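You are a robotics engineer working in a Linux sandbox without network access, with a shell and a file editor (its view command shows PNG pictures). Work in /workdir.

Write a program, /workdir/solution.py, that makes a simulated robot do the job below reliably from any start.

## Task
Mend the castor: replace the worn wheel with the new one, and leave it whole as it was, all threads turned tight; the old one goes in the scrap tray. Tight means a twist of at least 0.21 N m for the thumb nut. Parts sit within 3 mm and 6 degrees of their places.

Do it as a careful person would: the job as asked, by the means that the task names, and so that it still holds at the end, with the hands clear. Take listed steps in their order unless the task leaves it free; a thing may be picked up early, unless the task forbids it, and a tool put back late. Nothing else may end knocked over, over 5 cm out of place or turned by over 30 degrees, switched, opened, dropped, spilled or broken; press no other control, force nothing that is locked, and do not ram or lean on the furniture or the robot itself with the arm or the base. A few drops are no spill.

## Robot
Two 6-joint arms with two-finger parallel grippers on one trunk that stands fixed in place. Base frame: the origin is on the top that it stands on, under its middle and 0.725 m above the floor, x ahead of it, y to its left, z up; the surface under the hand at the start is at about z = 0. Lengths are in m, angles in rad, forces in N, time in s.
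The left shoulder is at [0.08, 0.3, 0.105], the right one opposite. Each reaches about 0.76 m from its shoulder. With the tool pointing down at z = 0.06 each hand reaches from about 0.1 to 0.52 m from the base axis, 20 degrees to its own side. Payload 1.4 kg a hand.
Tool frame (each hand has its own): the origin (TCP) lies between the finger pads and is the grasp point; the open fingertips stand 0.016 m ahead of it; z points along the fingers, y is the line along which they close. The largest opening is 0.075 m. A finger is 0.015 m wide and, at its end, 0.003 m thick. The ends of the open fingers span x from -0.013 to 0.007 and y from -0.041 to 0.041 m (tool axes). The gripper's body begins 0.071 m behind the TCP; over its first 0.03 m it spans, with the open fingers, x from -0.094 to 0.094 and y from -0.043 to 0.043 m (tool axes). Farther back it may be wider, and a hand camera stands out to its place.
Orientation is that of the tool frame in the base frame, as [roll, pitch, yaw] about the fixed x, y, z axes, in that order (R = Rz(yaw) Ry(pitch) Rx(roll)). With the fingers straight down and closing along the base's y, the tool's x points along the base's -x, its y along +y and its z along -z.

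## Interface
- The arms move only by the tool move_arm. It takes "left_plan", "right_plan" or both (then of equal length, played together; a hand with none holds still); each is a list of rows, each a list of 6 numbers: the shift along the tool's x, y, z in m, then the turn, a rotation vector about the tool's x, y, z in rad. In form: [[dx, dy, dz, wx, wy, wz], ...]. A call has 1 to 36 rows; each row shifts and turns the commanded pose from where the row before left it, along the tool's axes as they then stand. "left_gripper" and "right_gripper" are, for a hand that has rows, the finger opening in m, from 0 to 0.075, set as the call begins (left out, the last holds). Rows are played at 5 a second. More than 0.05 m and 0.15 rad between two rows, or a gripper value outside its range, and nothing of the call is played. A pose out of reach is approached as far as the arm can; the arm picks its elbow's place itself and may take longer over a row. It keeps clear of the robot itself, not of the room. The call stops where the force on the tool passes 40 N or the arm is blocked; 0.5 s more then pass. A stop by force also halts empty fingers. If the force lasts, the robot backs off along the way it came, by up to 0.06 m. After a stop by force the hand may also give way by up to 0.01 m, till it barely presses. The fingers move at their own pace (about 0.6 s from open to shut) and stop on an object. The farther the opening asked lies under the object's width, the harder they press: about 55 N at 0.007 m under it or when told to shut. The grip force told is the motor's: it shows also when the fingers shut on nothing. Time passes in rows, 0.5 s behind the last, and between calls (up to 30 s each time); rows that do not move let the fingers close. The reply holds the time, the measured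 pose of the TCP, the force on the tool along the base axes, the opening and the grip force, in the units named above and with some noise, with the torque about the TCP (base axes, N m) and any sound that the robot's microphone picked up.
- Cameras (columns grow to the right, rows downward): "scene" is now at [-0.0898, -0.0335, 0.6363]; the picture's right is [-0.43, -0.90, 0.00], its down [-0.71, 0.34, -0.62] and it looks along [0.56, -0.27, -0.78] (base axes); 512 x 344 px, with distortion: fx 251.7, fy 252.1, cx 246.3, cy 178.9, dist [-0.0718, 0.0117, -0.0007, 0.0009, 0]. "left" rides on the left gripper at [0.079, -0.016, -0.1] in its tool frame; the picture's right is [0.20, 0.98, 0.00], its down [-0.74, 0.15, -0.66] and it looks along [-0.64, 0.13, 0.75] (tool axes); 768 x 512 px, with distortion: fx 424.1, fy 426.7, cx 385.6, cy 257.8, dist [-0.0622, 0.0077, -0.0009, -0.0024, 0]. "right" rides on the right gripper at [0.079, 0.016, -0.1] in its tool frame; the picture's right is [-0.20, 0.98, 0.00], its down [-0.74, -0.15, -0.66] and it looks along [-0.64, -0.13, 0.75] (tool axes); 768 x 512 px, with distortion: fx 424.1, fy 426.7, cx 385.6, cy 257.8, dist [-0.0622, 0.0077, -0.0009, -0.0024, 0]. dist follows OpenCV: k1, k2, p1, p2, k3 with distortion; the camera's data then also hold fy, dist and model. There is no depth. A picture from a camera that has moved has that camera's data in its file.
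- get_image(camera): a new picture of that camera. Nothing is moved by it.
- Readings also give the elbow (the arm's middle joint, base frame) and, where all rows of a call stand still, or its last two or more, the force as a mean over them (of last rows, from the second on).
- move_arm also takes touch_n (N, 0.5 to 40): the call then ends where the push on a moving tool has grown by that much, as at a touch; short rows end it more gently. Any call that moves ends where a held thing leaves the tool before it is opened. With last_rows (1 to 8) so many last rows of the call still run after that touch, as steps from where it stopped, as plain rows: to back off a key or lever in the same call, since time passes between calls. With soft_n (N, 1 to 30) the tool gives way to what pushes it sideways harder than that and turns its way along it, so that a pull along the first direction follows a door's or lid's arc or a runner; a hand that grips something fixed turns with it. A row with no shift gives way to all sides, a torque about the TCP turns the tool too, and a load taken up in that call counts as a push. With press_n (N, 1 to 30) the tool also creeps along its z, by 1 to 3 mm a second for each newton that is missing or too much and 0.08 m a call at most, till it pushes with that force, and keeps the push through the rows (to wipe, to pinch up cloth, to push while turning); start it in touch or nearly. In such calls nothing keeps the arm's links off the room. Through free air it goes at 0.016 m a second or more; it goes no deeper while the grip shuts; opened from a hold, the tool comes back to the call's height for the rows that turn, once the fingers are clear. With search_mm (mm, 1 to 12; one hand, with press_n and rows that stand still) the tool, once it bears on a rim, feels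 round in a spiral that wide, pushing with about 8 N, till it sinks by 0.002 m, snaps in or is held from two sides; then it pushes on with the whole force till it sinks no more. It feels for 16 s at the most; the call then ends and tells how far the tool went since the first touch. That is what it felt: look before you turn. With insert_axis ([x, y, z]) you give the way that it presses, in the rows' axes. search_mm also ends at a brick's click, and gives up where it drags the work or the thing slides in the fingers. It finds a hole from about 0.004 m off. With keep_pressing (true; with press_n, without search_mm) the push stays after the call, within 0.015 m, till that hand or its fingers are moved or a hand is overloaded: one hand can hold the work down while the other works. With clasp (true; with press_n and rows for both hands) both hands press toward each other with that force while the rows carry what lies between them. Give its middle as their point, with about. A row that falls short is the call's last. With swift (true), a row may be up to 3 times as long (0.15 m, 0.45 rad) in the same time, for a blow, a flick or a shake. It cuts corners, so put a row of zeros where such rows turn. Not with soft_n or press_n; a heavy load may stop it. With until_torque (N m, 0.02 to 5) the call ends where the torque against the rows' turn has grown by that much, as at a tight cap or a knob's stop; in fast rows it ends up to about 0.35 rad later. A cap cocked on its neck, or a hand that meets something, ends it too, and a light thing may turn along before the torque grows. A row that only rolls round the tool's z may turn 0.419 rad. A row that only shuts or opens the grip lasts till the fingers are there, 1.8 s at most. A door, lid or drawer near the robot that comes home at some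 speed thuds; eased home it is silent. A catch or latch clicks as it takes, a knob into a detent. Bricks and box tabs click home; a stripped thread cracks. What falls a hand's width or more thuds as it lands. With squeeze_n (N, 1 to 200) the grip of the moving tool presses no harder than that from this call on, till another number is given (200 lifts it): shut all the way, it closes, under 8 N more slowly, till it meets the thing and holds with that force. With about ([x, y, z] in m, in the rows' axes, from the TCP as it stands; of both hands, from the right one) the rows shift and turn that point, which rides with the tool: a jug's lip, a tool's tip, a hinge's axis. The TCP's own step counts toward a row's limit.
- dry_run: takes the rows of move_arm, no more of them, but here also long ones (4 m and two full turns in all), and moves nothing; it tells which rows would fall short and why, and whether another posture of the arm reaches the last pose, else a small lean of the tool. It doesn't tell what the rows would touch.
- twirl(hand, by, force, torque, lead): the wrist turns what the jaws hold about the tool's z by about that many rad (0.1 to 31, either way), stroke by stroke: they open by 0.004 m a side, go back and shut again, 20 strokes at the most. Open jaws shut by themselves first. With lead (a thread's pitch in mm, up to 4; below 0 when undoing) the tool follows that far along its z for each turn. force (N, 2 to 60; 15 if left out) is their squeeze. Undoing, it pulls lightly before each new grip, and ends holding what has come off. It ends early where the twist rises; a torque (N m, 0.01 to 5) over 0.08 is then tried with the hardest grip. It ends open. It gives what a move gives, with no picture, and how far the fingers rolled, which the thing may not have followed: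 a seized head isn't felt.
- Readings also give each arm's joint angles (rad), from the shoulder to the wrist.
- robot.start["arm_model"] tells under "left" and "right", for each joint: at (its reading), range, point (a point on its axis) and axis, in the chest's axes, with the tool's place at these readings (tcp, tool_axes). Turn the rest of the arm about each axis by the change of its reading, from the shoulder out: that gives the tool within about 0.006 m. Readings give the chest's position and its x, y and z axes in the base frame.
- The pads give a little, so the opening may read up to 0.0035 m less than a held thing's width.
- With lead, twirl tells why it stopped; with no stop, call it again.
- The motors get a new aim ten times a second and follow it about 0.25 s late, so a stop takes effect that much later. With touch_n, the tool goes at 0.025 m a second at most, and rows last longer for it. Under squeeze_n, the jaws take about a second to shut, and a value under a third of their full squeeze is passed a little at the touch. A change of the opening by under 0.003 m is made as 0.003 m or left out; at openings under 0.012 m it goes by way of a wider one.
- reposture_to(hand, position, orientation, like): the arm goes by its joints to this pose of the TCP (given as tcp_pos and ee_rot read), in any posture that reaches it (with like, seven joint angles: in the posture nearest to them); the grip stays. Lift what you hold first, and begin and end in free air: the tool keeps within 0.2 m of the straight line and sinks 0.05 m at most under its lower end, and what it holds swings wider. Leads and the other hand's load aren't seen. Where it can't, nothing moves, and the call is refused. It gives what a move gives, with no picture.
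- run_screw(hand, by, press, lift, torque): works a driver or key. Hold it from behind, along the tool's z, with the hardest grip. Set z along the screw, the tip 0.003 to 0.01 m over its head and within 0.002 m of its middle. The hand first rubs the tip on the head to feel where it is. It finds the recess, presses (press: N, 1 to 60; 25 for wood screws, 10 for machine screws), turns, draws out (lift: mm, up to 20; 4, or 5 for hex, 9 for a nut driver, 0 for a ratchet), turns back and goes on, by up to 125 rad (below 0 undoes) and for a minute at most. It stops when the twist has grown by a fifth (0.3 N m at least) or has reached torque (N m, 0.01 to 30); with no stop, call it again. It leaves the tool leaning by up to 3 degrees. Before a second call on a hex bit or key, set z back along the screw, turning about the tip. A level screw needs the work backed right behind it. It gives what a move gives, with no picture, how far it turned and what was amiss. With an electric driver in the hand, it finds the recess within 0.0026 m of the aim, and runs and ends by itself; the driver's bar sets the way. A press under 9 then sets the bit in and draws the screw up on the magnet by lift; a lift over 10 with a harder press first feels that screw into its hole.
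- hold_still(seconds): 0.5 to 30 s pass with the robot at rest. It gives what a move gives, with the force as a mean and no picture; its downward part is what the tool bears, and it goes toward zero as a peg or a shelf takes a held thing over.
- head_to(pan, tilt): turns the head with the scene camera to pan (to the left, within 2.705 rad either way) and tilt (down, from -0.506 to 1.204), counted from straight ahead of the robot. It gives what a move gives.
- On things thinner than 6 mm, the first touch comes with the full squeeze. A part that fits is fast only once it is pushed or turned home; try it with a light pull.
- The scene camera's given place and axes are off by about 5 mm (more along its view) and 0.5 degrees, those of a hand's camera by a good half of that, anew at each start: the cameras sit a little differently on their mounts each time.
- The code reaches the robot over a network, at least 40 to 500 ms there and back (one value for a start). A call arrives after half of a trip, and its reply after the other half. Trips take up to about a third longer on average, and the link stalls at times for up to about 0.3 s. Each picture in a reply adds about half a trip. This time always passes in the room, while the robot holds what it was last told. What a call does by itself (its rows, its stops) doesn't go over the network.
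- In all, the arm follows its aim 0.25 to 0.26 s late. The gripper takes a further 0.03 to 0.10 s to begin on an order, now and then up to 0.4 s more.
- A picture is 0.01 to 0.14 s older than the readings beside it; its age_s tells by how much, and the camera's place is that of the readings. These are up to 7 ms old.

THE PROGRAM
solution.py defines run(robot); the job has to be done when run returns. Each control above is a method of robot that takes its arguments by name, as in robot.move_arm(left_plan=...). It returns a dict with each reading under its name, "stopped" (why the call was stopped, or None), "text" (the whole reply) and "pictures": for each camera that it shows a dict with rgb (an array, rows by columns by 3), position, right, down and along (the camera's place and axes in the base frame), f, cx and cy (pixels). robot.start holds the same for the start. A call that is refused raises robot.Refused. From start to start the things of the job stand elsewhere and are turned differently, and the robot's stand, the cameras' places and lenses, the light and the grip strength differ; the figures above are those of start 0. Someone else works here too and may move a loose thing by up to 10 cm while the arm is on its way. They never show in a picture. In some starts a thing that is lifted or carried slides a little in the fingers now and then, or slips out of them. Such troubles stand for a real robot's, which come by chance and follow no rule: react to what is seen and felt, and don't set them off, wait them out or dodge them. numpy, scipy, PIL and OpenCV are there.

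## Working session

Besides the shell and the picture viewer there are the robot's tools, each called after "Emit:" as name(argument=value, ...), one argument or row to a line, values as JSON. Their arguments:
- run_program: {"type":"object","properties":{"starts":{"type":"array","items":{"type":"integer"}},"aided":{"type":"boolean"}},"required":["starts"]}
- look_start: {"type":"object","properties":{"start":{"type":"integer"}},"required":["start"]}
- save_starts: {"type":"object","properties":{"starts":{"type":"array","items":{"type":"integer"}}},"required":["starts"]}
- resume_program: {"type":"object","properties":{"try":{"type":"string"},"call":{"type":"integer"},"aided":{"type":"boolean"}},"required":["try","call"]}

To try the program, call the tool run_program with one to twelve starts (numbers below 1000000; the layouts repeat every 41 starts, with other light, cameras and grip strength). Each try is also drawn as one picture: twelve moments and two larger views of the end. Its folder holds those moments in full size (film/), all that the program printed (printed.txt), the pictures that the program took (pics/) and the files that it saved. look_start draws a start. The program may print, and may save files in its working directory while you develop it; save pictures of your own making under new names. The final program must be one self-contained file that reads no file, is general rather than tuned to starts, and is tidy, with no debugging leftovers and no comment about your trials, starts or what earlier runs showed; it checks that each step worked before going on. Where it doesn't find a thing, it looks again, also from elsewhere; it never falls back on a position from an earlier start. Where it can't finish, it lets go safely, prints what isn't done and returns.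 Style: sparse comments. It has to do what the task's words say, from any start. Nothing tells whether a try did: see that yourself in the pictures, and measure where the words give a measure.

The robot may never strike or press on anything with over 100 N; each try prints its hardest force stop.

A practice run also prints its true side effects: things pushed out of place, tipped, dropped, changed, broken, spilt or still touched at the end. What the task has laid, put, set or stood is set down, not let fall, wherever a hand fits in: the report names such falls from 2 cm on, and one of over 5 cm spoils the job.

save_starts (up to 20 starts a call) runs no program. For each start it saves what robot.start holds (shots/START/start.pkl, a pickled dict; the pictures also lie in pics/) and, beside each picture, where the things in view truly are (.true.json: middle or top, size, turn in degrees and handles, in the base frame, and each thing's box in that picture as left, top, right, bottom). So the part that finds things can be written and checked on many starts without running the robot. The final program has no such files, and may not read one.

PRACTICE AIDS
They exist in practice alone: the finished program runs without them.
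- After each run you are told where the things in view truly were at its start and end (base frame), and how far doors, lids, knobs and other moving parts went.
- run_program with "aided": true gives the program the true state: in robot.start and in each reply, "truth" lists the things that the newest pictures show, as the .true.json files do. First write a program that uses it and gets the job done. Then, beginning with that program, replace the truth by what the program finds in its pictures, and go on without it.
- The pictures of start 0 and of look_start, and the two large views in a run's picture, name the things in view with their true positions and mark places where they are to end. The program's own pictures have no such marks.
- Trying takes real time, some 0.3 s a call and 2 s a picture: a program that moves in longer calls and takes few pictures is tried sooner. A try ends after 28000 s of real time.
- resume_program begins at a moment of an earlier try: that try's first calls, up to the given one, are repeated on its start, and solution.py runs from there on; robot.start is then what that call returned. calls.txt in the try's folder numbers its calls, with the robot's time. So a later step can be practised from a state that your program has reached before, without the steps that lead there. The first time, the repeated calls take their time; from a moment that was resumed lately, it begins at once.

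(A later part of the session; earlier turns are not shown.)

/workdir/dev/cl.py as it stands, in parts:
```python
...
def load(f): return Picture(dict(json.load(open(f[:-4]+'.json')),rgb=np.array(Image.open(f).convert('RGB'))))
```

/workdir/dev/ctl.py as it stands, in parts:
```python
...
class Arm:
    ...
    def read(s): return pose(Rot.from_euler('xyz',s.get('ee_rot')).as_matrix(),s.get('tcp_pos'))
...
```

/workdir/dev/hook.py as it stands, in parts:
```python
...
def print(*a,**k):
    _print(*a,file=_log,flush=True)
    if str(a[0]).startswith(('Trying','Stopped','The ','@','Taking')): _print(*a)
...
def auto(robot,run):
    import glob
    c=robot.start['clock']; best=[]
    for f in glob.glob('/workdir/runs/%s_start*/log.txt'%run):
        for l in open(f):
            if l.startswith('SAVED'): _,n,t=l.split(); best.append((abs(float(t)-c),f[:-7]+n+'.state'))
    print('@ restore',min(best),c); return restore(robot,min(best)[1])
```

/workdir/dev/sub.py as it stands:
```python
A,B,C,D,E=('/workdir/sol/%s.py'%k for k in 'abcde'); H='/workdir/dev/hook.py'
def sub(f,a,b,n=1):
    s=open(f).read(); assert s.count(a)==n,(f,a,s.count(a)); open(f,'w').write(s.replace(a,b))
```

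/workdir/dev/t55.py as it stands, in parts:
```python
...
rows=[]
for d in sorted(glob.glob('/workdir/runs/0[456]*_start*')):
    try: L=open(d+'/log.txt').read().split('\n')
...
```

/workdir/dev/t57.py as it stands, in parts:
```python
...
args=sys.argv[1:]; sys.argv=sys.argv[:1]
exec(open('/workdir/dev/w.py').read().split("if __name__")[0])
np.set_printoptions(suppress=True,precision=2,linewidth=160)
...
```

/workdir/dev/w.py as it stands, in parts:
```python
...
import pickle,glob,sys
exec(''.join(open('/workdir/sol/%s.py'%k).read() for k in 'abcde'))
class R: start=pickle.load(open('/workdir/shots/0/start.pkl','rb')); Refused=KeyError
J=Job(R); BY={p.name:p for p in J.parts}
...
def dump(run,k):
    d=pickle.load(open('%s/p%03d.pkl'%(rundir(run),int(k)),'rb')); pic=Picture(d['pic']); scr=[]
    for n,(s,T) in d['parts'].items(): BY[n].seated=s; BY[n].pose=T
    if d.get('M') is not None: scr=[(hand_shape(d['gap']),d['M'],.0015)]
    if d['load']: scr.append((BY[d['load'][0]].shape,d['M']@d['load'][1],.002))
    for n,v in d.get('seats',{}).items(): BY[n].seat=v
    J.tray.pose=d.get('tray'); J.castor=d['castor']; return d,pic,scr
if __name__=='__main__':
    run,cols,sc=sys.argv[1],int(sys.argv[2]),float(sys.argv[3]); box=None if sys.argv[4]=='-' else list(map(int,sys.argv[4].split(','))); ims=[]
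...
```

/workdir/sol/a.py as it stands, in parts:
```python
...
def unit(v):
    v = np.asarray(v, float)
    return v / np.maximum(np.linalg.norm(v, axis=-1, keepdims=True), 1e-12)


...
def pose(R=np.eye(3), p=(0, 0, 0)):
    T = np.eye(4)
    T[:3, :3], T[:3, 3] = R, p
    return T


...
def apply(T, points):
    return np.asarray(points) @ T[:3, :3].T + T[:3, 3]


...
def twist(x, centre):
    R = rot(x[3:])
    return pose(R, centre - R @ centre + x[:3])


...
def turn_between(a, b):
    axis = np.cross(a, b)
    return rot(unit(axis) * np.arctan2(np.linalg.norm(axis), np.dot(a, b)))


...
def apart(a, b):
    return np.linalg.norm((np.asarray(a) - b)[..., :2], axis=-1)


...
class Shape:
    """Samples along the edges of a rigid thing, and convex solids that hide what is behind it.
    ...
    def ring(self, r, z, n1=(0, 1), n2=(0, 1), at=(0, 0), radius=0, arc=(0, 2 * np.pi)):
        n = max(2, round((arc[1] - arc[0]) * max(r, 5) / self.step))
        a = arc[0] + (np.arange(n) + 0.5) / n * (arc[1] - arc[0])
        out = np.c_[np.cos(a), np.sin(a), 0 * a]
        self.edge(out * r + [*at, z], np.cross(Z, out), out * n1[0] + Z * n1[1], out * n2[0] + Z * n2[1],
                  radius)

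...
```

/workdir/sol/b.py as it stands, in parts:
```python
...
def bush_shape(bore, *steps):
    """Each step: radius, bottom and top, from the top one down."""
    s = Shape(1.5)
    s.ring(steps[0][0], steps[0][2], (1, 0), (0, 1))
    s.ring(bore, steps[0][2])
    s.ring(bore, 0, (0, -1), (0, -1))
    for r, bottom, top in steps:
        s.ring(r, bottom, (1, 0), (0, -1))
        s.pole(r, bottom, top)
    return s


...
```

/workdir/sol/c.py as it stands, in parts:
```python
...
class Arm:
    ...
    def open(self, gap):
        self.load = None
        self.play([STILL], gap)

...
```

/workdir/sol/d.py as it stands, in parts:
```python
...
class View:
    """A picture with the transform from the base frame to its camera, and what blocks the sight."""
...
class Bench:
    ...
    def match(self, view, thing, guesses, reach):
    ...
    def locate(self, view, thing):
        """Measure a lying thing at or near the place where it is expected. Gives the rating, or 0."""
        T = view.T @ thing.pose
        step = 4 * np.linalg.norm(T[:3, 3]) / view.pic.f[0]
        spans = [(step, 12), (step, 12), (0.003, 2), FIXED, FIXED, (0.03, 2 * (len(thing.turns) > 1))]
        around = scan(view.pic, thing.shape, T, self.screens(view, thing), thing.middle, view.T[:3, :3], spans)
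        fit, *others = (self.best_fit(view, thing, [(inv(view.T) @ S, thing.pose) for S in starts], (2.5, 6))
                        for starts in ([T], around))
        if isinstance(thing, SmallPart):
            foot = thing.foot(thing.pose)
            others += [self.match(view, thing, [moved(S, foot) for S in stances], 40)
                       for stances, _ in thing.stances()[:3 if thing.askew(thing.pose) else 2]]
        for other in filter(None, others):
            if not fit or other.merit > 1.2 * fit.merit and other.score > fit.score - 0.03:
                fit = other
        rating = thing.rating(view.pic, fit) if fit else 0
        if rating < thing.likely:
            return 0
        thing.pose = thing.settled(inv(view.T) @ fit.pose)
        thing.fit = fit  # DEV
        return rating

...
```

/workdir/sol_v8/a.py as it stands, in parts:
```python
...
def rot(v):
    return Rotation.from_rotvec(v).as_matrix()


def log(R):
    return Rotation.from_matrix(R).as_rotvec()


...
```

```bash
cd /workdir && cat > dev/t58.py <<'E'
# cap stance test: locate from the logged prior and from its flip
import sys,re,glob,pickle
args=sys.argv[1:]; sys.argv=sys.argv[:1]
src=''.join(open('/workdir/%s/%s.py'%(args[0],k)).read() for k in 'abcde')
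w=open('/workdir/dev/w.py').read().split("if __name__")[0].replace("exec(''.join(open('/workdir/sol/%s.py'%k).read() for k in 'abcde'))","exec(src)")
exec(w); np.set_printoptions(suppress=True,precision=2,linewidth=160)
cap=J.cap; items=[]
for d in sorted(glob.glob('/workdir/runs/0[456]*_start*')):
    try: L=open(d+'/log.txt').read().split('\n')
    except: continue
    k=None; n=0
    for l in L:
        m=re.match(r'L(\d+) ',l)
        if m: k=int(m[1])
        m=re.match(r'  loc   cap ([\d.]+)/(\d+) at \[(.*?)\] ax \[(.*?)\]',l)
        if m and k is not None:
            try: p=pickle.load(open(d+'/p%03d.pkl'%k,'rb'))
            except: continue
            at=np.array(m[3].split(),float)/1e3+p['castor'][:3,3]; ax=unit(np.array(m[4].split(),float))
            P=pose(turn_between(Z,ax) if ax[2]>-.999 else rot(X*np.pi),at)
            tr=[t for t in p['truth'] or [] if 'cap' in t['name'] and 'centre' in t]
            if not tr or apart(tr[0]['centre'],apply(P,cap.middle))>.02 or p['parts']['cap'][0]: continue
            t=tr[0]['tilt']
            if t<10:
                n+=1
                if n!=2: continue
            items.append((d.split('/')[-1].replace('start',''),k,P,t))
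from collections import Counter
cnt=Counter(); keep=[]
for it in items:
    cnt[it[0]]+=1
    if cnt[it[0]]<=14 and not(it[0].startswith('045') and cnt[it[0]]>4): keep.append(it)
keep=keep[int(args[1])::2]; bad=0
for run,k,P,t in keep:
    d,pic,scr=dump(run,k); v=View(pic,d['T'],scr); res=[]
    flip=P@twist(np.r_[0,0,0,np.pi,0,0],cap.middle)
    for S in (P,flip):
        cap.pose=S; r=J.locate(v,cap); res.append((r,cap.pose[:3,2],cap.fit.hits if r else 0,cap.fit.score if r else 0))
    ok=[r>0 and abs(np.degrees(np.arccos(np.clip(a[2],-1,1)))-t)<20 for r,a,*_ in res]; same=res[0][1]@res[1][1]>.85
    flag='' if all(ok) and same else 'BAD'; bad+=bool(flag)
    print(flag,run,k,'tilt',t,*['| %.2f %d %.2f %s'%(r,h,s,a) for r,a,h,s in res],flush=True)
print('total',len(keep),'bad',bad)
E
rm -rf sol_old; cp -r sol sol_old; cat > /tmp/p.py <<'E'
import sys; sys.path.insert(0,'/workdir/dev')
from sub import *
sub(B,"""    s = Shape(1.5)
    s.ring(3.85, 0, (0, -1), (0, -1))
    s.ring(9.05, 0, (1, 0), (0, -1))
    s.ring(9.05, 11.7, (1, 0), (1, 1.5), radius=0.01)
""","""    s = Shape(0.9)  # the bore counts more: it tells the two ends apart
    s.ring(3.85, 0, (0, -1), (0, -1))
    s.step = 1.5
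    s.ring(9.05, 0, (1, 0), (0, -1), radius=0.01)
    s.ring(9.05, 11.7, (1, 0), (1, 1.15), radius=0.01)
    s.ring(5.3, 15, (1, 1.15), (0, 1), radius=0.01)
""")
sub(D,"other.score > fit.score - 0.03:","other.score > min(fit.score - 0.03, 0.8):")
E
python3 /tmp/p.py; export OMP_NUM_THREADS=1; (timeout 550 python3 dev/t58.py sol 0 > /tmp/n0.txt 2>&1 &  timeout 550 python3 dev/t58.py sol 1 > /tmp/n1.txt 2>&1; wait); cat /tmp/n0.txt /tmp/n1.txt | grep -E "BAD|total|Error"; wc -l /tmp/n?.txt
```

```text
BAD 047_1 21 tilt 90 | 0.95 32 0.83 [ 0.95 -0.29  0.04] | 0.77 37 0.62 [-0.93  0.26  0.26]
BAD 047_1 25 tilt 90 | 0.88 24 0.91 [ 0.95 -0.3   0.02] | 0.86 42 0.83 [-0.95  0.3  -0.07]
BAD 047_1 27 tilt 90 | 0.96 34 0.87 [ 0.95 -0.31  0.06] | 0.79 41 0.67 [-0.95  0.27  0.17]
BAD 048_1 15 tilt 180 | 0.88 57 0.74 [-0.   -0.03 -1.  ] | 1.04 42 0.90 [ 0.   -0.01  1.  ]
BAD 048_1 25 tilt 90 | 1.02 56 0.92 [-0.95 -0.32 -0.08] | 0.87 49 0.80 [ 0.95  0.32 -0.02]
BAD 059_184 91 tilt 0 | 1.03 44 0.90 [0.01 0.01 1.  ] | 0.79 52 0.68 [-0.03 -0.03 -1.  ]
BAD 060_210 166 tilt 90 | 0.92 54 0.90 [ 0.18  0.98 -0.02] | 0.87 24 0.79 [-0.18 -0.98  0.04]
BAD 063_187 98 tilt 86 | 1.02 35 0.94 [-0.92 -0.39  0.09] | 0.79 29 0.77 [0.91 0.4  0.08]
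BAD 063_187 102 tilt 86 | 0.93 49 0.81 [ 0.93  0.38 -0.02] | 0.99 34 0.90 [-0.92 -0.39  0.1 ]
BAD 065_164 189 tilt 86 | 0.88 48 0.79 [-0.67 -0.74 -0.05] | 1.02 35 0.95 [0.67 0.74 0.09]
BAD 065_164 191 tilt 86 | 0.75 41 0.68 [-0.68 -0.74 -0.03] | 1.00 34 0.91 [0.67 0.74 0.11]
BAD 065_164 208 tilt 180 | 1.02 42 0.89 [ 0.   -0.01  1.  ] | 0.96 61 0.81 [ 0.02  0.03 -1.  ]
BAD 065_167 140 tilt 143 | 0.61 51 0.72 [-0.32  0.47 -0.82] | 0.76 35 0.88 [ 0.35 -0.51  0.79]
BAD 065_167 142 tilt 180 | 0.80 21 0.84 [ 0.   -0.01  1.  ] | 0.86 36 0.78 [ 0.04 -0.   -1.  ]
BAD 065_173 143 tilt 143 | 0.78 29 0.70 [0.46 0.66 0.6 ] | 0.80 42 0.69 [0.87 0.47 0.13]
BAD 065_173 156 tilt 143 | 1.09 59 0.95 [ 0.6  -0.03 -0.8 ] | 0.85 33 0.84 [-0.71  0.05  0.7 ]
BAD 065_173 158 tilt 143 | 1.05 53 0.92 [ 0.59 -0.02 -0.8 ] | 0.80 38 0.83 [0.09 0.99 0.04]
BAD 065_175 139 tilt 90 | 0.95 36 0.93 [0.19 0.98 0.  ] | 0.78 43 0.69 [-0.25 -0.95  0.16]
BAD 065_175 141 tilt 90 | 0.97 33 0.92 [0.19 0.98 0.02] | 0.80 27 0.75 [-0.19 -0.98  0.  ]
BAD 065_175 143 tilt 90 | 0.94 52 0.84 [ 0.19  0.98 -0.01] | 0.85 29 0.80 [-0.21 -0.95 -0.24]
BAD 065_175 145 tilt 90 | 0.97 39 0.87 [0.12 0.99 0.04] | 0.72 47 0.63 [-0.07 -1.   -0.07]
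BAD 065_175 149 tilt 90 | 0.76 42 0.69 [-0.03  1.    0.06] | 0.67 24 0.68 [ 0.02 -1.   -0.06]
total 80 bad 22
BAD 047_1 20 tilt 90 | 0.99 35 0.90 [ 0.95 -0.3   0.02] | 0.80 41 0.67 [-0.93  0.28  0.23]
BAD 047_1 26 tilt 90 | 0.95 34 0.89 [ 0.95 -0.3   0.02] | 0.82 41 0.68 [-0.95  0.27  0.15]
BAD 047_1 28 tilt 90 | 0.98 34 0.88 [ 0.95 -0.3   0.04] | 0.84 42 0.70 [-0.95  0.28  0.17]
BAD 047_1 32 tilt 90 | 0.98 34 0.89 [ 0.95 -0.32  0.01] | 0.80 41 0.68 [-0.94  0.31  0.15]
BAD 048_1 14 tilt 180 | 0.92 60 0.78 [-0.01 -0.03 -1.  ] | 1.03 41 0.88 [ 0. -0.  1.]
BAD 048_1 16 tilt 180 | 0.91 59 0.76 [-0.01 -0.03 -1.  ] | 1.06 42 0.91 [ 0.   -0.01  1.  ]
BAD 051_142 89 tilt 0 | 1.02 43 0.87 [0.   0.01 1.  ] | 0.77 50 0.65 [ 0.02 -0.03 -1.  ]
BAD 053_151 87 tilt 0 | 0.92 41 0.85 [ 0.01 -0.    1.  ] | 0.77 48 0.62 [-0. -0. -1.]
BAD 058_181 91 tilt 0 | 1.01 44 0.89 [0.   0.01 1.  ] | 0.75 51 0.67 [ 0.   -0.02 -1.  ]
BAD 059_187 12 tilt 143 | 0.94 37 0.83 [-0.17 -0.97  0.18] | 0.81 54 0.69 [ 0.26 -0.19 -0.95]
BAD 059_190 88 tilt 0 | 1.01 43 0.87 [0. 0. 1.] | 0.78 51 0.66 [ 0.01 -0.02 -1.  ]
BAD 060_201 108 tilt 0 | 1.06 45 0.91 [ 0. -0.  1.] | 0.79 52 0.67 [ 0.02 -0.02 -1.  ]
BAD 060_208 110 tilt 0 | 1.04 44 0.91 [0.01 0.02 1.  ] | 0.77 51 0.66 [-0.   -0.02 -1.  ]
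BAD 060_210 12 tilt 90 | 0.87 47 0.77 [0.26 0.97 0.01] | 0.96 36 0.94 [-0.28 -0.96  0.02]
BAD 060_224 22 tilt 0 | 0.96 18 0.88 [ 0.04 -0.45  0.89] | 0.96 18 0.88 [ 0.04 -0.45  0.89]
BAD 063_187 99 tilt 86 | 1.02 35 0.94 [-0.92 -0.38  0.09] | 0.94 51 0.84 [ 0.92  0.38 -0.05]
BAD 063_187 101 tilt 86 | 0.94 51 0.84 [ 0.92  0.38 -0.03] | 1.03 35 0.94 [-0.92 -0.38  0.09]
BAD 063_187 103 tilt 86 | 0.82 45 0.74 [ 0.93  0.37 -0.03] | 1.01 35 0.93 [-0.92 -0.39  0.09]
BAD 065_164 145 tilt 86 | 0.98 54 0.88 [-0.68 -0.73 -0.03] | 0.99 34 0.92 [0.68 0.73 0.08]
BAD 065_164 190 tilt 86 | 0.83 44 0.73 [-0.68 -0.74 -0.02] | 0.99 33 0.89 [0.67 0.74 0.11]
BAD 065_167 139 tilt 143 | 1.04 61 0.91 [-0.33  0.5  -0.8 ] | 0.90 34 0.89 [ 0.38 -0.56  0.74]
BAD 065_167 141 tilt 177 | 1.03 34 0.92 [-0.04  0.03  1.  ] | 0.88 48 0.78 [ 0.03  0.01 -1.  ]
BAD 065_167 143 tilt 180 | 0.51 9 0.53 [ 0.36 -0.93  0.05] | 0.62 9 0.70 [-0.39  0.92  0.02]
BAD 065_173 157 tilt 143 | 1.01 53 0.92 [ 0.6  -0.02 -0.8 ] | 0.76 21 0.80 [-0.66  0.02  0.75]
BAD 065_175 86 tilt 0 | 1.07 45 0.92 [0. 0. 1.] | 0.77 52 0.68 [ 0.   -0.01 -1.  ]
BAD 065_175 140 tilt 90 | 1.03 34 0.95 [0.19 0.98 0.01] | 0.82 27 0.77 [-0.2  -0.98  0.01]
total 79 bad 26
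   81 /tmp/n0.txt
   80 /tmp/n1.txt
  161 total
```

```bash
cd /workdir && ls && wc -l sol/*.py && diff -r sol sol_old; cmp solution.py solution_052.py && echo same
```

```text
dev
mont.py
pics
runs
shots
sol
sol_old
sol_v1
sol_v2
sol_v3
sol_v4
sol_v5
sol_v6
sol_v7
sol_v8
sol_v9pre
solution.py
solution_039.py
solution_052.py
solution_v7.py
solution_v8.py
start0
summ.py
  376 sol/a.py
  253 sol/b.py
  221 sol/c.py
  235 sol/d.py
  770 sol/e.py
 1855 total
diff -r sol/b.py sol_old/b.py
53c53
<     s = Shape(0.9)  # the bore counts more: it tells the two ends apart
---
>     s = Shape(1.5)
55,58c55,56
<     s.step = 1.5
<     s.ring(9.05, 0, (1, 0), (0, -1), radius=0.01)
<     s.ring(9.05, 11.7, (1, 0), (1, 1.15), radius=0.01)
<     s.ring(5.3, 15, (1, 1.15), (0, 1), radius=0.01)
---
>     s.ring(9.05, 0, (1, 0), (0, -1))
>     s.ring(9.05, 11.7, (1, 0), (1, 1.5), radius=0.01)
diff -r sol/d.py sol_old/d.py
200c200
<             if not fit or other.merit > 1.2 * fit.merit and other.score > min(fit.score - 0.03, 0.8):
---
>             if not fit or other.merit > 1.2 * fit.merit and other.score > fit.score - 0.03:
same
```

```bash
cd /workdir && cat sol/a.py sol/b.py
```

```text
"""Replace the wheel of a castor that lies in its holder, axle upright.

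Edge models of the castor and its parts are fitted to the hand cameras' pictures. The fits tell where
the parts are and also correct the arms' joint readings. Models are drawn in mm, all else is in m.
"""
from functools import lru_cache
from itertools import islice, product

import cv2
import numpy as np
from scipy.ndimage import maximum_filter
from scipy.spatial import ConvexHull
from scipy.spatial.transform import Rotation

X, Y, Z = np.eye(3)
DOWN = np.diag([-1.0, 1.0, -1.0])
STILL = [0.0] * 6
FIXED = 0, 0
DEG = np.pi / 180
PADS = np.array([-0.0005, 0, 0.0105])
TIPS = np.array([-0.0005, 0, 0.0155])
BOARD = 0.0086


class Trouble(Exception):
    """A step that did not work."""


class Lost(Trouble):
    """A thing is not in sight anywhere."""


class Slipped(Trouble):
    """The part has left the fingers."""


# ---------------------------------------------------------------- geometry

def unit(v):
    v = np.asarray(v, float)
    return v / np.maximum(np.linalg.norm(v, axis=-1, keepdims=True), 1e-12)


def rot(v):
    return Rotation.from_rotvec(v).as_matrix()


def log(R):
    return Rotation.from_matrix(R).as_rotvec()


def pose(R=np.eye(3), p=(0, 0, 0)):
    T = np.eye(4)
    T[:3, :3], T[:3, 3] = R, p
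    return T


def inv(T):
    return pose(T[:3, :3].T, -T[:3, :3].T @ T[:3, 3])


def apply(T, points):
    return np.asarray(points) @ T[:3, :3].T + T[:3, 3]


def moved(T, shift):
    return pose(T[:3, :3], T[:3, 3] + shift)


def twist(x, centre):
    R = rot(x[3:])
    return pose(R, centre - R @ centre + x[:3])


def nearest_rotation(columns):
    u, _, v = np.linalg.svd(np.array(columns, float).T)
    return u @ v


def turn_between(a, b):
    axis = np.cross(a, b)
    return rot(unit(axis) * np.arctan2(np.linalg.norm(axis), np.dot(a, b)))


def bearing(v):
    return np.arctan2(v[1], v[0])


def wrap(angle, period=2 * np.pi):
    return (angle + period / 2) % period - period / 2


def tilt(T):
    return np.arccos(min(1.0, abs(T[2, 2])))


def roll(T):
    return np.arctan2(T[2, 1], T[2, 2])


def apart(a, b):
    return np.linalg.norm((np.asarray(a) - b)[..., :2], axis=-1)


# ---------------------------------------------------------------- pictures and edge models

def faint(image):
    """The slope at which an edge counts half: lower in the dark."""
    return np.clip(0.02 * image.mean(-1), 2, 4)


class Picture:
    def __init__(self, data):
        self.rgb = np.asarray(data['rgb'])
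        self.size = np.array(self.rgb.shape[1::-1])
        self.pose = pose(nearest_rotation([data['right'], data['down'], data['along']]), data['position'])
        self.f = np.array([data['f'], data.get('fy', data['f'])])
        self.c = np.array([data['cx'], data['cy']])
        self.dist = np.array(data.get('dist', np.zeros(5)), float)
        self.image = cv2.GaussianBlur(np.sqrt(self.rgb.astype(np.float32) + 12) * 16, (0, 0), 0.8)
        self.maps = None

    def project(self, points):
        x, y = np.clip(points[..., :2] / np.maximum(points[..., 2:], 1e-3), -1.7, 1.7).T
        k1, k2, p1, p2, k3 = self.dist
        r = x * x + y * y
        g = 1 + r * (k1 + r * (k2 + r * k3))
        bent = [x * g + 2 * p1 * x * y + p2 * (r + 2 * x * x), y * g + p1 * (r + 2 * y * y) + 2 * p2 * x * y]
        return np.array(bent).T * self.f + self.c

    def ray(self, uv):
        flat = ((np.asarray(uv, float) - self.c) / self.f).reshape(1, 1, 2)
        return unit([*cv2.undistortPoints(flat, np.eye(3), self.dist).ravel(), 1])

    def shows(self, points):
        uv = self.project(points)
        return (points[..., 2] > 0.02) & ((uv > 3) & (uv < self.size - 4)).all(-1)

    def sample(self, uv):
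        uv = uv.astype(np.float32)
        return cv2.remap(self.image, uv[..., 0], uv[..., 1], cv2.INTER_LINEAR,
                         borderMode=cv2.BORDER_REPLICATE)

    def edge_maps(self):
        """How much each pixel looks like an edge, for twelve directions."""
        if self.maps is None:
            smooth = cv2.GaussianBlur(self.image, (0, 0), 0.8)
            gx, gy = cv2.Sobel(smooth, -1, 1, 0) / 8, cv2.Sobel(smooth, -1, 0, 1) / 8
            xx, xy, yy = (a.sum(2) for a in (gx * gx, gx * gy, gy * gy))
            size = np.sqrt(xx + yy)
            weight, maps = size / (size + faint(smooth)), []
            for c, s in zip(np.cos(np.arange(12) * np.pi / 12), np.sin(np.arange(12) * np.pi / 12)):
                share = (c * c * xx + 2 * c * s * xy + s * s * yy) / (size * size + 1e-6)
                maps.append(cv2.GaussianBlur((share ** 6 - 0.226) * weight, (0, 0), 1.6))
            self.maps = np.array(maps, np.float32)
        return self.maps


class Shape:
    """Samples along the edges of a rigid thing, and convex solids that hide what is behind it.

    A sample holds: place, tangent, the normals of its two faces, rounding, and for a pole its side."""

    def __init__(self, step=2.5):
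        self.step, self.edges, self.solids = step, np.zeros((0, 14)), []

    def add(self, other, shift):
        edges = other.edges.copy()
        edges[:, :3] += shift
        self.edges = np.vstack([self.edges, edges])
        self.solids += [np.c_[s[:, :3], s[:, 3] + s[:, :3] @ shift] for s in other.solids]

    def edge(self, points, tangent, n1, n2, radius=0, side=0):
        one = np.ones((len(points), 1))
        columns = [points / 1e3, unit(tangent), unit(n1), unit(n2), radius / 1e3, side]
        self.edges = np.vstack([self.edges, np.hstack([c * one for c in columns])])

    def line(self, a, b, n1=Z, n2=Z, radius=0, side=0, step=None):
        a, b = np.array(a, float), np.array(b, float)
        n = max(1, round(np.linalg.norm(b - a) / (step or self.step)))
        self.edge(a + np.outer((np.arange(n) + 0.5) / n, b - a), b - a, n1, n2, radius, side)

    def ring(self, r, z, n1=(0, 1), n2=(0, 1), at=(0, 0), radius=0, arc=(0, 2 * np.pi)):
        n = max(2, round((arc[1] - arc[0]) * max(r, 5) / self.step))
        a = arc[0] + (np.arange(n) + 0.5) / n * (arc[1] - arc[0])
        out = np.c_[np.cos(a), np.sin(a), 0 * a]
        self.edge(out * r + [*at, z], np.cross(Z, out), out * n1[0] + Z * n1[1], out * n2[0] + Z * n2[1],
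                  radius)

    def solid(self, points):
        planes = np.unique(np.round(ConvexHull(np.array(points, float)).equations, 5), axis=0)
        self.solids.append(planes * [1, 1, 1, -1e-3])

    def block(self, low, high):
        self.solid([(x, y, z) for x in (low[0], high[0]) for y in (low[1], high[1])
                    for z in (low[2], high[2])])

    def sector(self, profile, angles=np.arange(12) * np.pi / 6, at=(0, 0)):
        self.solid([(at[0] + r * np.cos(a), at[1] + r * np.sin(a), z) for a in angles for r, z in profile])

    def pole(self, r, z0, z1, at=(0, 0)):
        for side in (-1, 1):
            self.line([*at, z0], [*at, z1], X, X, r, side)
        self.sector([(r, z0), (r, z1)], at=at)

    def box(self, low, high, r):
        low, high, axes = np.array(low, float), np.array(high, float), np.eye(3)
        for a, b, c in ((0, 1, 2), (1, 2, 0), (2, 0, 1)):
            for sb, sc in ((-1, -1), (-1, 1), (1, -1), (1, 1)):
                start = np.where(axes[b] * sb + axes[c] * sc > 0, high - r, low + r)
                self.line(start, start + axes[a] * (high - low - 2 * r), axes[b] * sb, axes[c] * sc, r)
        self.block(low + 0.45 * r, high - 0.45 * r)

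    def slab(self, x, y0, y1, z0, z1, corner, r):
        """A plate with round corners and edges."""
        centres = [(x - corner, y1 - corner), (corner - x, y1 - corner),
                   (corner - x, y0 + corner), (x - corner, y0 + corner)]
        for z, n in ((z0 + r, -1), (z1 - r, 1)):
            for k, out in enumerate((X, Y, -X, -Y)):
                a, b = (np.r_[c, z] + out * (corner - r) for c in (centres[k - 1], centres[k]))
                self.line(a, b, out, n * Z, r)
                self.ring(corner - r, z, (1, 0), (0, n), centres[k], r, (k * np.pi / 2, (k + 1) * np.pi / 2))
        self.solid([(cx + (corner - r / 2) * dx, cy + (corner - r / 2) * dy, z) for cx, cy in centres
                    for dx, dy in ((1, 0), (0, 1), (-1, 0), (0, -1)) for z in (z0 + r / 2, z1 - r / 2)])

    def seen(self, T):
        """Points and tangents in the camera's frame, and weights: 0 for edges that face away."""
        c, t, n1, n2, r, side = np.split(self.edges, [3, 6, 9, 12, 13], axis=1)
        eye = inv(T)[:3, 3] - c
        eye -= (eye * t).sum(1, keepdims=True) * t
        sine = np.clip(r / np.linalg.norm(eye, axis=1, keepdims=True), 0, 0.9)
        eye, middle = unit(eye), unit(n1 + n2)
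        f1, f2 = ((eye * n).sum(1, keepdims=True) > 0 for n in (n1, n2))
        out = np.cross(t, eye)
        out *= np.where(side != 0, side, np.sign((out * middle).sum(1, keepdims=True)))
        crease = f1 & f2 & (side == 0)
        points = c + r * np.where(crease, middle, out * np.sqrt(1 - sine ** 2) + eye * sine)
        weight = (f1 | f2 | (side != 0)) * np.where(crease & (r > 0), 0.15, 1)
        return apply(T, points), t @ T[:3, :3].T, weight[:, 0]

    def holds(self, T, points, margin):
        local = apply(inv(T), points)
        return any((local @ planes[:, :3].T < planes[:, 3] + margin).all(1).any() for planes in self.solids)

    def hides(self, T, points, grow):
        eye = inv(T)[:3, 3]
        rays = apply(inv(T), points) - eye
        hidden = np.zeros(len(points), bool)
        for planes in self.solids:
            slope = rays @ planes[:, :3].T
            t = (planes[:, 3] + grow - planes[:, :3] @ eye) / np.where(slope == 0, 1e-12, slope)
            hidden |= np.where(slope < 0, t, 0).max(1) < np.minimum(np.where(slope >= 0, t, 1).min(1), 1)
        return hidden


class Fit:
    """hits counts the samples that met an edge; score is their share, least its lowest in any direction."""

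    def __init__(self, T, cov, hits=0.0, score=0.0, least=0.0):
        self.pose, self.cov, self.hits, self.score, self.least = T, cov, hits, score, least
        self.merit = hits * score


def visible(pic, shape, T, screens):
    points, _, weight = shape.seen(T)
    index = np.flatnonzero((weight > 0) & pic.shows(points))
    for screen, place, grow in [(shape, T, -0.0004), *screens]:
        index = index[~screen.hides(place, points[index], grow)]
    return index


def outline(pic, points, tangents):
    """Pixels, normals and foreshortening of edge samples."""
    uv = pic.project(points)
    step = pic.project(points + 1e-4 * tangents) - uv
    length = np.linalg.norm(step, axis=1) * points[:, 2] / (1e-4 * pic.f[0])
    return uv, unit(step[:, ::-1] * [-1, 1]), np.minimum(length, 1)


def nearest_edges(pic, uv, normal, spread):
    """The likeliest edge pixel along each normal, and its strength from 0 to 1."""
    reach = np.ceil(2 * spread + 0.5)
    steps = np.arange(-reach - 1.5, reach + 1.51, 0.5)
    across = uv[:, None] + steps[:, None] * normal[:, None]
    along = (normal[:, ::-1] * [1, -1])[:, None]
    profile = np.mean([pic.sample(across + k * along) for k in (-2.4, -1.2, 0, 1.2, 2.4)], axis=0)
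    slope = np.linalg.norm(profile[:, 2:] - profile[:, :-2], axis=2)
    a, b, c = slope[:, :-2], slope[:, 1:-1], slope[:, 2:]
    offset = steps[2:-2] + np.clip(0.25 * (a - c) / np.minimum(a - 2 * b + c, -1e-6), -0.5, 0.5)
    strength = np.where((b >= a) & (b > c), b * b / (b * b + faint(profile[:, 2:-2]) ** 2), 0)
    merit = strength * np.sqrt(b) * np.exp(-0.5 * (offset / (1.3 * spread)) ** 2)
    best = np.arange(len(uv)), merit.argmax(1)
    return uv + normal * offset[best][:, None], strength[best]


def refine(pic, shape, T, screens, centre, slack, prior=None, axes=None, widest=6):
    """Fit a pose to the edges. slack is the prior's spread along and about the axes, at the centre."""
    prior = T if prior is None else prior
    basis = np.kron(np.eye(2), prior[:3, :3] if axes is None else axes)
    stiffness = basis @ np.diag(1 / np.square(slack)) @ basis.T
    for stage, spread in enumerate(s for s in (6, 4, 2.5, 1.5, 1.2, 1) if s <= widest):
        if stage in (0, 2):
            index = visible(pic, shape, T, screens)
        if len(index) < 6:
            return Fit(T, np.linalg.inv(stiffness))
        points, tangents, weight = (a[index] for a in shape.seen(T))
        uv, normal, length = outline(pic, points, tangents)
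        weight = weight * length
        goal, strength = nearest_edges(pic, uv, normal, spread)
        for _ in range(3):
            c, uv = apply(T, centre), pic.project(points)
            g = np.stack([((pic.project(points + 1e-6 * e) - uv) * normal).sum(1) for e in (X, Y, Z)], 1)
            J = np.hstack([g, np.cross(points - c, g)]) / 1e-6
            miss = ((goal - uv) * normal).sum(1)
            w = weight * strength / (1 + (miss / (0.6 * spread)) ** 2) ** 2 / (0.8 * spread) ** 2
            pull = np.r_[apply(prior, centre) - c, log(prior[:3, :3] @ T[:3, :3].T)]
            H = J.T @ (J * w[:, None]) + stiffness
            change = twist(np.linalg.solve(H, J.T @ (w * miss) + stiffness @ pull), c)
            T, points = change @ T, apply(change, points)
    met = weight * strength * np.exp(-0.5 * (miss / 0.8) ** 2)
    facing = np.cos(bearing(normal.T) - np.arange(8)[:, None] * np.pi / 8) ** 8
    least = (facing @ met / (facing @ weight + 0.5)).min()
    return Fit(T, np.linalg.inv(H), met.sum(), met.sum() / weight.sum(), least)


def slide(pic, shape, T, screens, centre, reach, turns=(0,), scales=(1,), sides=1):
    """Shift, turn and scale the outline in the picture. Gives (merit, pose) for the best matches.

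    The edges are sorted by direction into so many sides, of which the worst counts."""
    index = visible(pic, shape, T, screens)
    if len(index) < 12:
        return []
    points, tangents, weight = (a[index[::len(index) // 350 + 1]] for a in shape.seen(T))
    c, maps, found = apply(T, centre), pic.edge_maps(), []
    shifts = np.arange(-reach, reach + 1, 2)
    for turn in turns:
        for scale in scales:
            change = twist(np.r_[c * (1 / scale - 1), unit(c) * turn], c)
            uv, normal, length = outline(pic, apply(change, points), tangents @ change[:3, :3].T)
            bins = np.round(bearing(normal.T) * 12 / np.pi).astype(int) % 12
            merit = np.zeros((sides, len(shifts), len(shifts)), np.float32)
            for k, (u, v), w in zip(bins, np.round(uv).astype(int) - reach, weight * length):
                i, j = max(0, (1 - v) // 2), max(0, (1 - u) // 2)
                patch = maps[k, v + 2 * i:max(0, v + 2 * reach + 1):2, u + 2 * j:max(0, u + 2 * reach + 1):2]
                merit[k * sides // 12, i:i + patch.shape[0], j:j + patch.shape[1]] += w * patch
            totals = np.bincount(bins * sides // 12, weight * length, sides) + 1
            merit = (merit / totals[:, None, None]).min(0)
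            peaks = (merit == cv2.dilate(merit, np.ones((5, 5)))) & (merit > 0.6 * merit.max())
            found += [(merit[i, j], shifts[[j, i]], change) for i, j in zip(*np.nonzero(peaks))]
    best = []
    for merit, shift, change in sorted(found, key=lambda f: -f[0])[:60]:
        if len(best) < 3 and all(np.hypot(*(shift - b[1])) > 5 for b in best):
            swing = turn_between(unit(c), pic.ray(pic.project(c) + shift))
            best.append((merit, shift, pose(swing) @ change @ T))
    return [(merit, place) for merit, _, place in best]


def scan(pic, shape, T, screens, centre, axes, spans):
    """Try a grid of shifts along the axes and turns about them, each span as (step, count either way).

    Gives the best few poses."""
    index = visible(pic, shape, T, screens)
    if len(index) < 12:
        return []
    points, tangents, weight = (a[index[::len(index) // 150 + 1]] for a in shape.seen(T))
    _, normal, length = outline(pic, points, tangents)
    bins, c = np.round(bearing(normal.T) * 12 / np.pi).astype(int) % 12, apply(T, centre)
    grid = np.meshgrid(*(step * np.arange(-count, count + 1) for step, count in spans), indexing='ij')
    moves = np.stack(grid, -1).reshape(-1, 2, 3) @ axes.T
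    tried = points + moves[:, :1] + np.cross(moves[:, 1:], points - c)
    u, v = np.clip(np.round(pic.project(tried.astype(np.float32))), 0, pic.size - 1).astype(int).T
    merit = ((weight * length) @ pic.edge_maps()[bins[:, None], v, u]).reshape(grid[0].shape)
    peaks = np.flatnonzero(merit == maximum_filter(merit, 5))
    return [twist(moves[k].ravel(), c) @ T for k in peaks[np.argsort(-merit.ravel()[peaks])[:4]]]


# ---------------------------------------------------------------- the things
# The castor's frame: origin on the table under the axle, z up, the holder toward -y.
# A part's frame: origin in the middle of its underside.

def fork_shape():
    s = Shape()
    s.box([-50.2, -165.1, 8.2], [50.2, 39.5, 24.1], 3.7)
    s.box([-23.8, -155.9, 18], [23.8, -128.4, 76.9], 2.5)
    s.box([-19.3, -106.1, 31.4], [19.3, -72.1, 93.6], 2.3)
    s.slab(17.3, -105, 17, 24, 32.6, 10, 1)
    s.ring(11, 37.2, (1, 0), (0, 1))
    s.pole(6, 38, 92)
    for y, top in ((0, 127.6), (-88, 118.7)):
        s.pole(4, 94, top - 1, (0, y))
        s.ring(3, top, (1, 1), (0, 1), (0, y))
    mat = [(-91.1, -456, 8.6), (130.9, -456, 8.6), (130.9, 456, 8.6), (-91.1, 456, 8.6)]
    for k in range(4):
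        s.line(mat[k - 1], mat[k], step=8)
    return s


def wheel_shape():
    s = Shape()
    s.ring(18, 44, (1, 0), (0, 1))
    s.pole(18, 30, 44)
    s.ring(12.95, 44)
    s.ring(6.3, 44)
    s.ring(43.85, 35, (-1, 0), (0, 1))
    s.ring(51, 36)
    s.ring(58, 35, (0.15, 1), (1, 0.6))
    s.ring(61.4, 29.4, (1, 0.6), (1, 0), radius=0.3)
    s.ring(61.4, 14.6, (1, 0), (1, -0.6), radius=0.3)
    s.sector([(18, 0), (46, 15), (46, 29), (18, 30)])
    tyre = [(45.5, 9), (45.5, 35), (57.5, 34.5), (61, 29), (61, 15), (57.5, 9.5)]
    for k in range(16):
        s.sector(tyre, np.array([k, k + 1]) * np.pi / 8)
    return s


def bush_shape(bore, *steps):
    """Each step: radius, bottom and top, from the top one down."""
    s = Shape(1.5)
    s.ring(steps[0][0], steps[0][2], (1, 0), (0, 1))
    s.ring(bore, steps[0][2])
    s.ring(bore, 0, (0, -1), (0, -1))
    for r, bottom, top in steps:
        s.ring(r, bottom, (1, 0), (0, -1))
        s.pole(r, bottom, top)
    return s


def cap_shape():
    s = Shape(0.9)  # the bore counts more: it tells the two ends apart
    s.ring(3.85, 0, (0, -1), (0, -1))
    s.step = 1.5
    s.ring(9.05, 0, (1, 0), (0, -1), radius=0.01)
    s.ring(9.05, 11.7, (1, 0), (1, 1.15), radius=0.01)
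    s.ring(5.3, 15, (1, 1.15), (0, 1), radius=0.01)
    s.pole(9.05, 0, 11.7)
    s.sector([(9, 11), (5, 14.5)])
    return s


def plate_shape():
    s = Shape()
    s.slab(16.9, -60.9, 60.9, 0, 10, 9.8, 1.1)
    for y in (-44, 44):
        s.ring(4.4, 9.6, at=(0, y))
    return s


def tray_shape():
    s = Shape(1.5)
    for k, out in enumerate((X, Y, -X, -Y)):
        along = np.cross(Z, out)
        s.line(83.2 * out - 71 * along + 26.5 * Z, 83.2 * out + 71 * along + 26.5 * Z, step=5)
        s.ring(12.2, 26.5, at=71 * (out + along)[:2], arc=(k * np.pi / 2, (k + 1) * np.pi / 2))
        s.solid([r * out + t * along + z * Z for r in (79, 83) for t in (-79, 79) for z in (0, 26)])
    return s


def finger_outline(gap):
    s = Shape(1.8)
    for side in (-1, 1):
        corners = np.array([(-39.76, 0, -30), (-6.9, 0, 15.06), (5.77, 0, 15.31), (5.77, 2.81, 15.31),
                            (6.78, 7.03, -12.83), (7.26, 21.56, -48.82)])
        corners[:, 1] = side * (gap * 500 + corners[:, 1])
        for a, b in zip(corners, corners[1:]):
            s.line(a + 0.7 * unit(b - a), b - 0.7 * unit(b - a), X, X)
    return s


def hand_shape(gap):
    s = Shape()
    sections = [(-7, 6, 2.9, 15.5), (-27.5, 7, 7.1, -13), (-54, 7.5, 22, -49), (-54, 7.5, 23, -75)]
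    for side in (-1, 1):
        for pair in zip(sections, sections[1:]):
            s.solid([(x, side * (gap * 500 + y), z) for far, near, thick, z in pair
                     for x in (far, near) for y in (0, thick)])
    s.block([-60, -70, -90], [9, 70, -57])
    return s


@lru_cache
def hand_points(gap):
    """Points over the hand's outside, for keeping it clear of things."""
    z = np.arange(15.5, -71, -6.5)
    far = np.interp(-z, [-15.5, 4, 15, 26, 35, 41, 45, 50], [-7, -20, -30, -40, -50, -60, -70, -95])
    thick = np.interp(-z, [-15.5, 13, 49], [3, 7, 23])
    fingers = [(x, side * (gap * 500 + y), h) for h, f, t in zip(z, far, thick) for side in (-1, 1)
               for x in np.linspace(f, 7, 3 + int(-f / 14)) for y in (0, t)]
    body = [(x, y, -71) for x in np.linspace(-94, 100, 20) for y in np.linspace(-48, 48, 10)]
    return np.array(fingers + body) / 1e3


class Thing:
    """Something that lies on the table. turns: the turns about its axis that look different.

    A fit's rating must pass likely to be followed, and certain to be believed after a search."""
    likely, certain, sides = 0.45, 0.55, 1

    def __init__(self, name, shape, radius, height, turns=(0,)):
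        self.name, self.shape, self.turns = name, shape, np.array(turns) * DEG
        self.radius, self.height = radius / 1e3, height / 1e3
        self.middle = Z * self.height / 2
        self.pose, self.seated = None, False
        self.fit = None  # DEV

    def depth(self, T):
        """How far it reaches below its middle."""
        return self.radius * np.sin(tilt(T)) + self.height / 2 * np.cos(tilt(T))

    def foot(self, T):
        return apply(T, self.middle) - Z * self.depth(T)

    def resting(self, R):
        """Its pose in this attitude, over the ground under its middle."""
        return pose(R, Z * self.depth(R) - R @ self.middle)

    def stances(self):
        """Groups of ways it may lie, likeliest first, each with the heights it may lie at."""
        return [([pose(rot(Z * turn)) for turn in self.turns], [0])]

    def slack(self, T):
        return 0.02, 0.02, 0.003, 0.03, 0.03, 0.2

    def settled(self, T):
        return T

    def rating(self, pic, fit):
        return fit.score

    def askew(self, T):
        return False


class Tray(Thing):
    def slack(self, T):
        return 0.02, 0.02, 0.002, 0.01, 0.01, 0.2

    def settled(self, T):
        return standing([*T[:2, 3], BOARD], bearing(T[:3, 1]))


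class Part(Thing):
    """A part of the castor. tips: how high over its underside the fingertips grip it."""
    asides = [0]

    def __init__(self, name, shape, radius, height, width, seat, tips, squeeze, turns=(0,)):
        super().__init__(name, shape, radius, height, turns)
        self.width, self.tips, self.squeeze = width / 1e3, tips / 1e3, squeeze
        self.seat = np.array(seat) / 1e3
        self.free = 0.1187 if seat[1] < -80 else 0.1276
        self.entry = 0.093 if seat[2] < 90 else 0.1187 if seat[1] else self.free
        self.gap = self.width + 0.016
        self.seated, self.proud = True, 0
        self.offset = self.gripped = self.lean = None
        self.lifted = False

    def hold(self, lean, pads=None):
        """The part's pose in the tool's frame, for a grip that leans outward about the closing line."""
        R = rot(Z * np.pi / 2) @ rot(-Y * lean) @ DOWN
        if pads is None:
            pads = Z * (self.tips + 0.005 + 0.0064 * abs(np.sin(lean)))
        return inv(pose(R, pads - R @ PADS))

    def hover(self, T):
        """How far the fingertips must rise from the grip to be clear of it."""
        return 2 * self.depth(T) - self.tips + 0.012


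class SmallPart(Part):
    """A round part that may land any way up, and on top of other things."""
    likely, certain, sides, steepest = 0.35, 0.62, 3, 180

    def tipped(self, *angles):
        return [self.resting(rot(Z * heading) @ rot(X * angle * DEG)) for angle in angles if angle <= self.steepest
                for heading in np.linspace(0, 2 * np.pi, max(1, round(12 * np.sin(angle * DEG))), False)]

    def stances(self):
        return [(self.tipped(0, 180), [0]), (self.tipped(90), [0]),
                (self.tipped(0, 30, 60, 90, 120, 150, 180), [0, 0.024, 0.045, 0.066, 0.104])]

    def slack(self, T):
        tipping = 0.2 if self.askew(T) else 0.03
        return 0.02, 0.02, 0.008 if self.foot(T)[2] > 0.018 else 0.003, tipping, tipping, 0.2

    def rating(self, pic, fit):
        return fit.least

    def askew(self, T):
        return T[2, 2] < np.cos(15 * DEG) or self.foot(T)[2] > 0.018

    def hold_askew(self, T, lean):
        """The grip on it as it lies at T, for a hand that leans so far from the upright."""
        return self.hold(lean - roll(T), apply(inv(T), self.foot(T) + Z * max(self.depth(T), 0.0095)))


class Cap(SmallPart):
    def rating(self, pic, fit):
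        inside = pic.project(apply(fit.pose, 0.7 * self.shape.edges[:, :3] + 0.3 * self.middle))
        u, v = np.clip(inside, 0, pic.size - 1).astype(int).T
        r, g, b = pic.rgb[v, u].T
        yellow = (b < 0.6 * g) & (g > 0.45 * r)
        deeper_than_wood = (b < 0.26 * g).mean() > 0.1
        return (fit.least + (0.2 if deeper_than_wood else -0.05)) * (yellow.mean() > 0.4)


class Plate(Part):
    """Where there is no room to grip its middle, it is first moved by one end."""
    asides = [0, -0.03, 0.03, -0.048, 0.048]

    def rating(self, pic, fit):
        return min(fit.score, fit.least + 0.2)


class Wheel(Part):
    likely = 0.58

    def __init__(self, name):
        super().__init__(name, wheel_shape(), 62, 44, 36, (0, 0, 37), 32, 45)

    def depth(self, T):
        return self.height / 2

    def stances(self):
        tilts = [rot(rot(Z * a) @ X * 14 * DEG) for a in np.arange(8) * np.pi / 4]
        return super().stances() + [([self.resting(R) for R in tilts], [0])]

    def slack(self, T):
        return 0.02, 0.02, 0.005, 0.15, 0.15, 0.2
```

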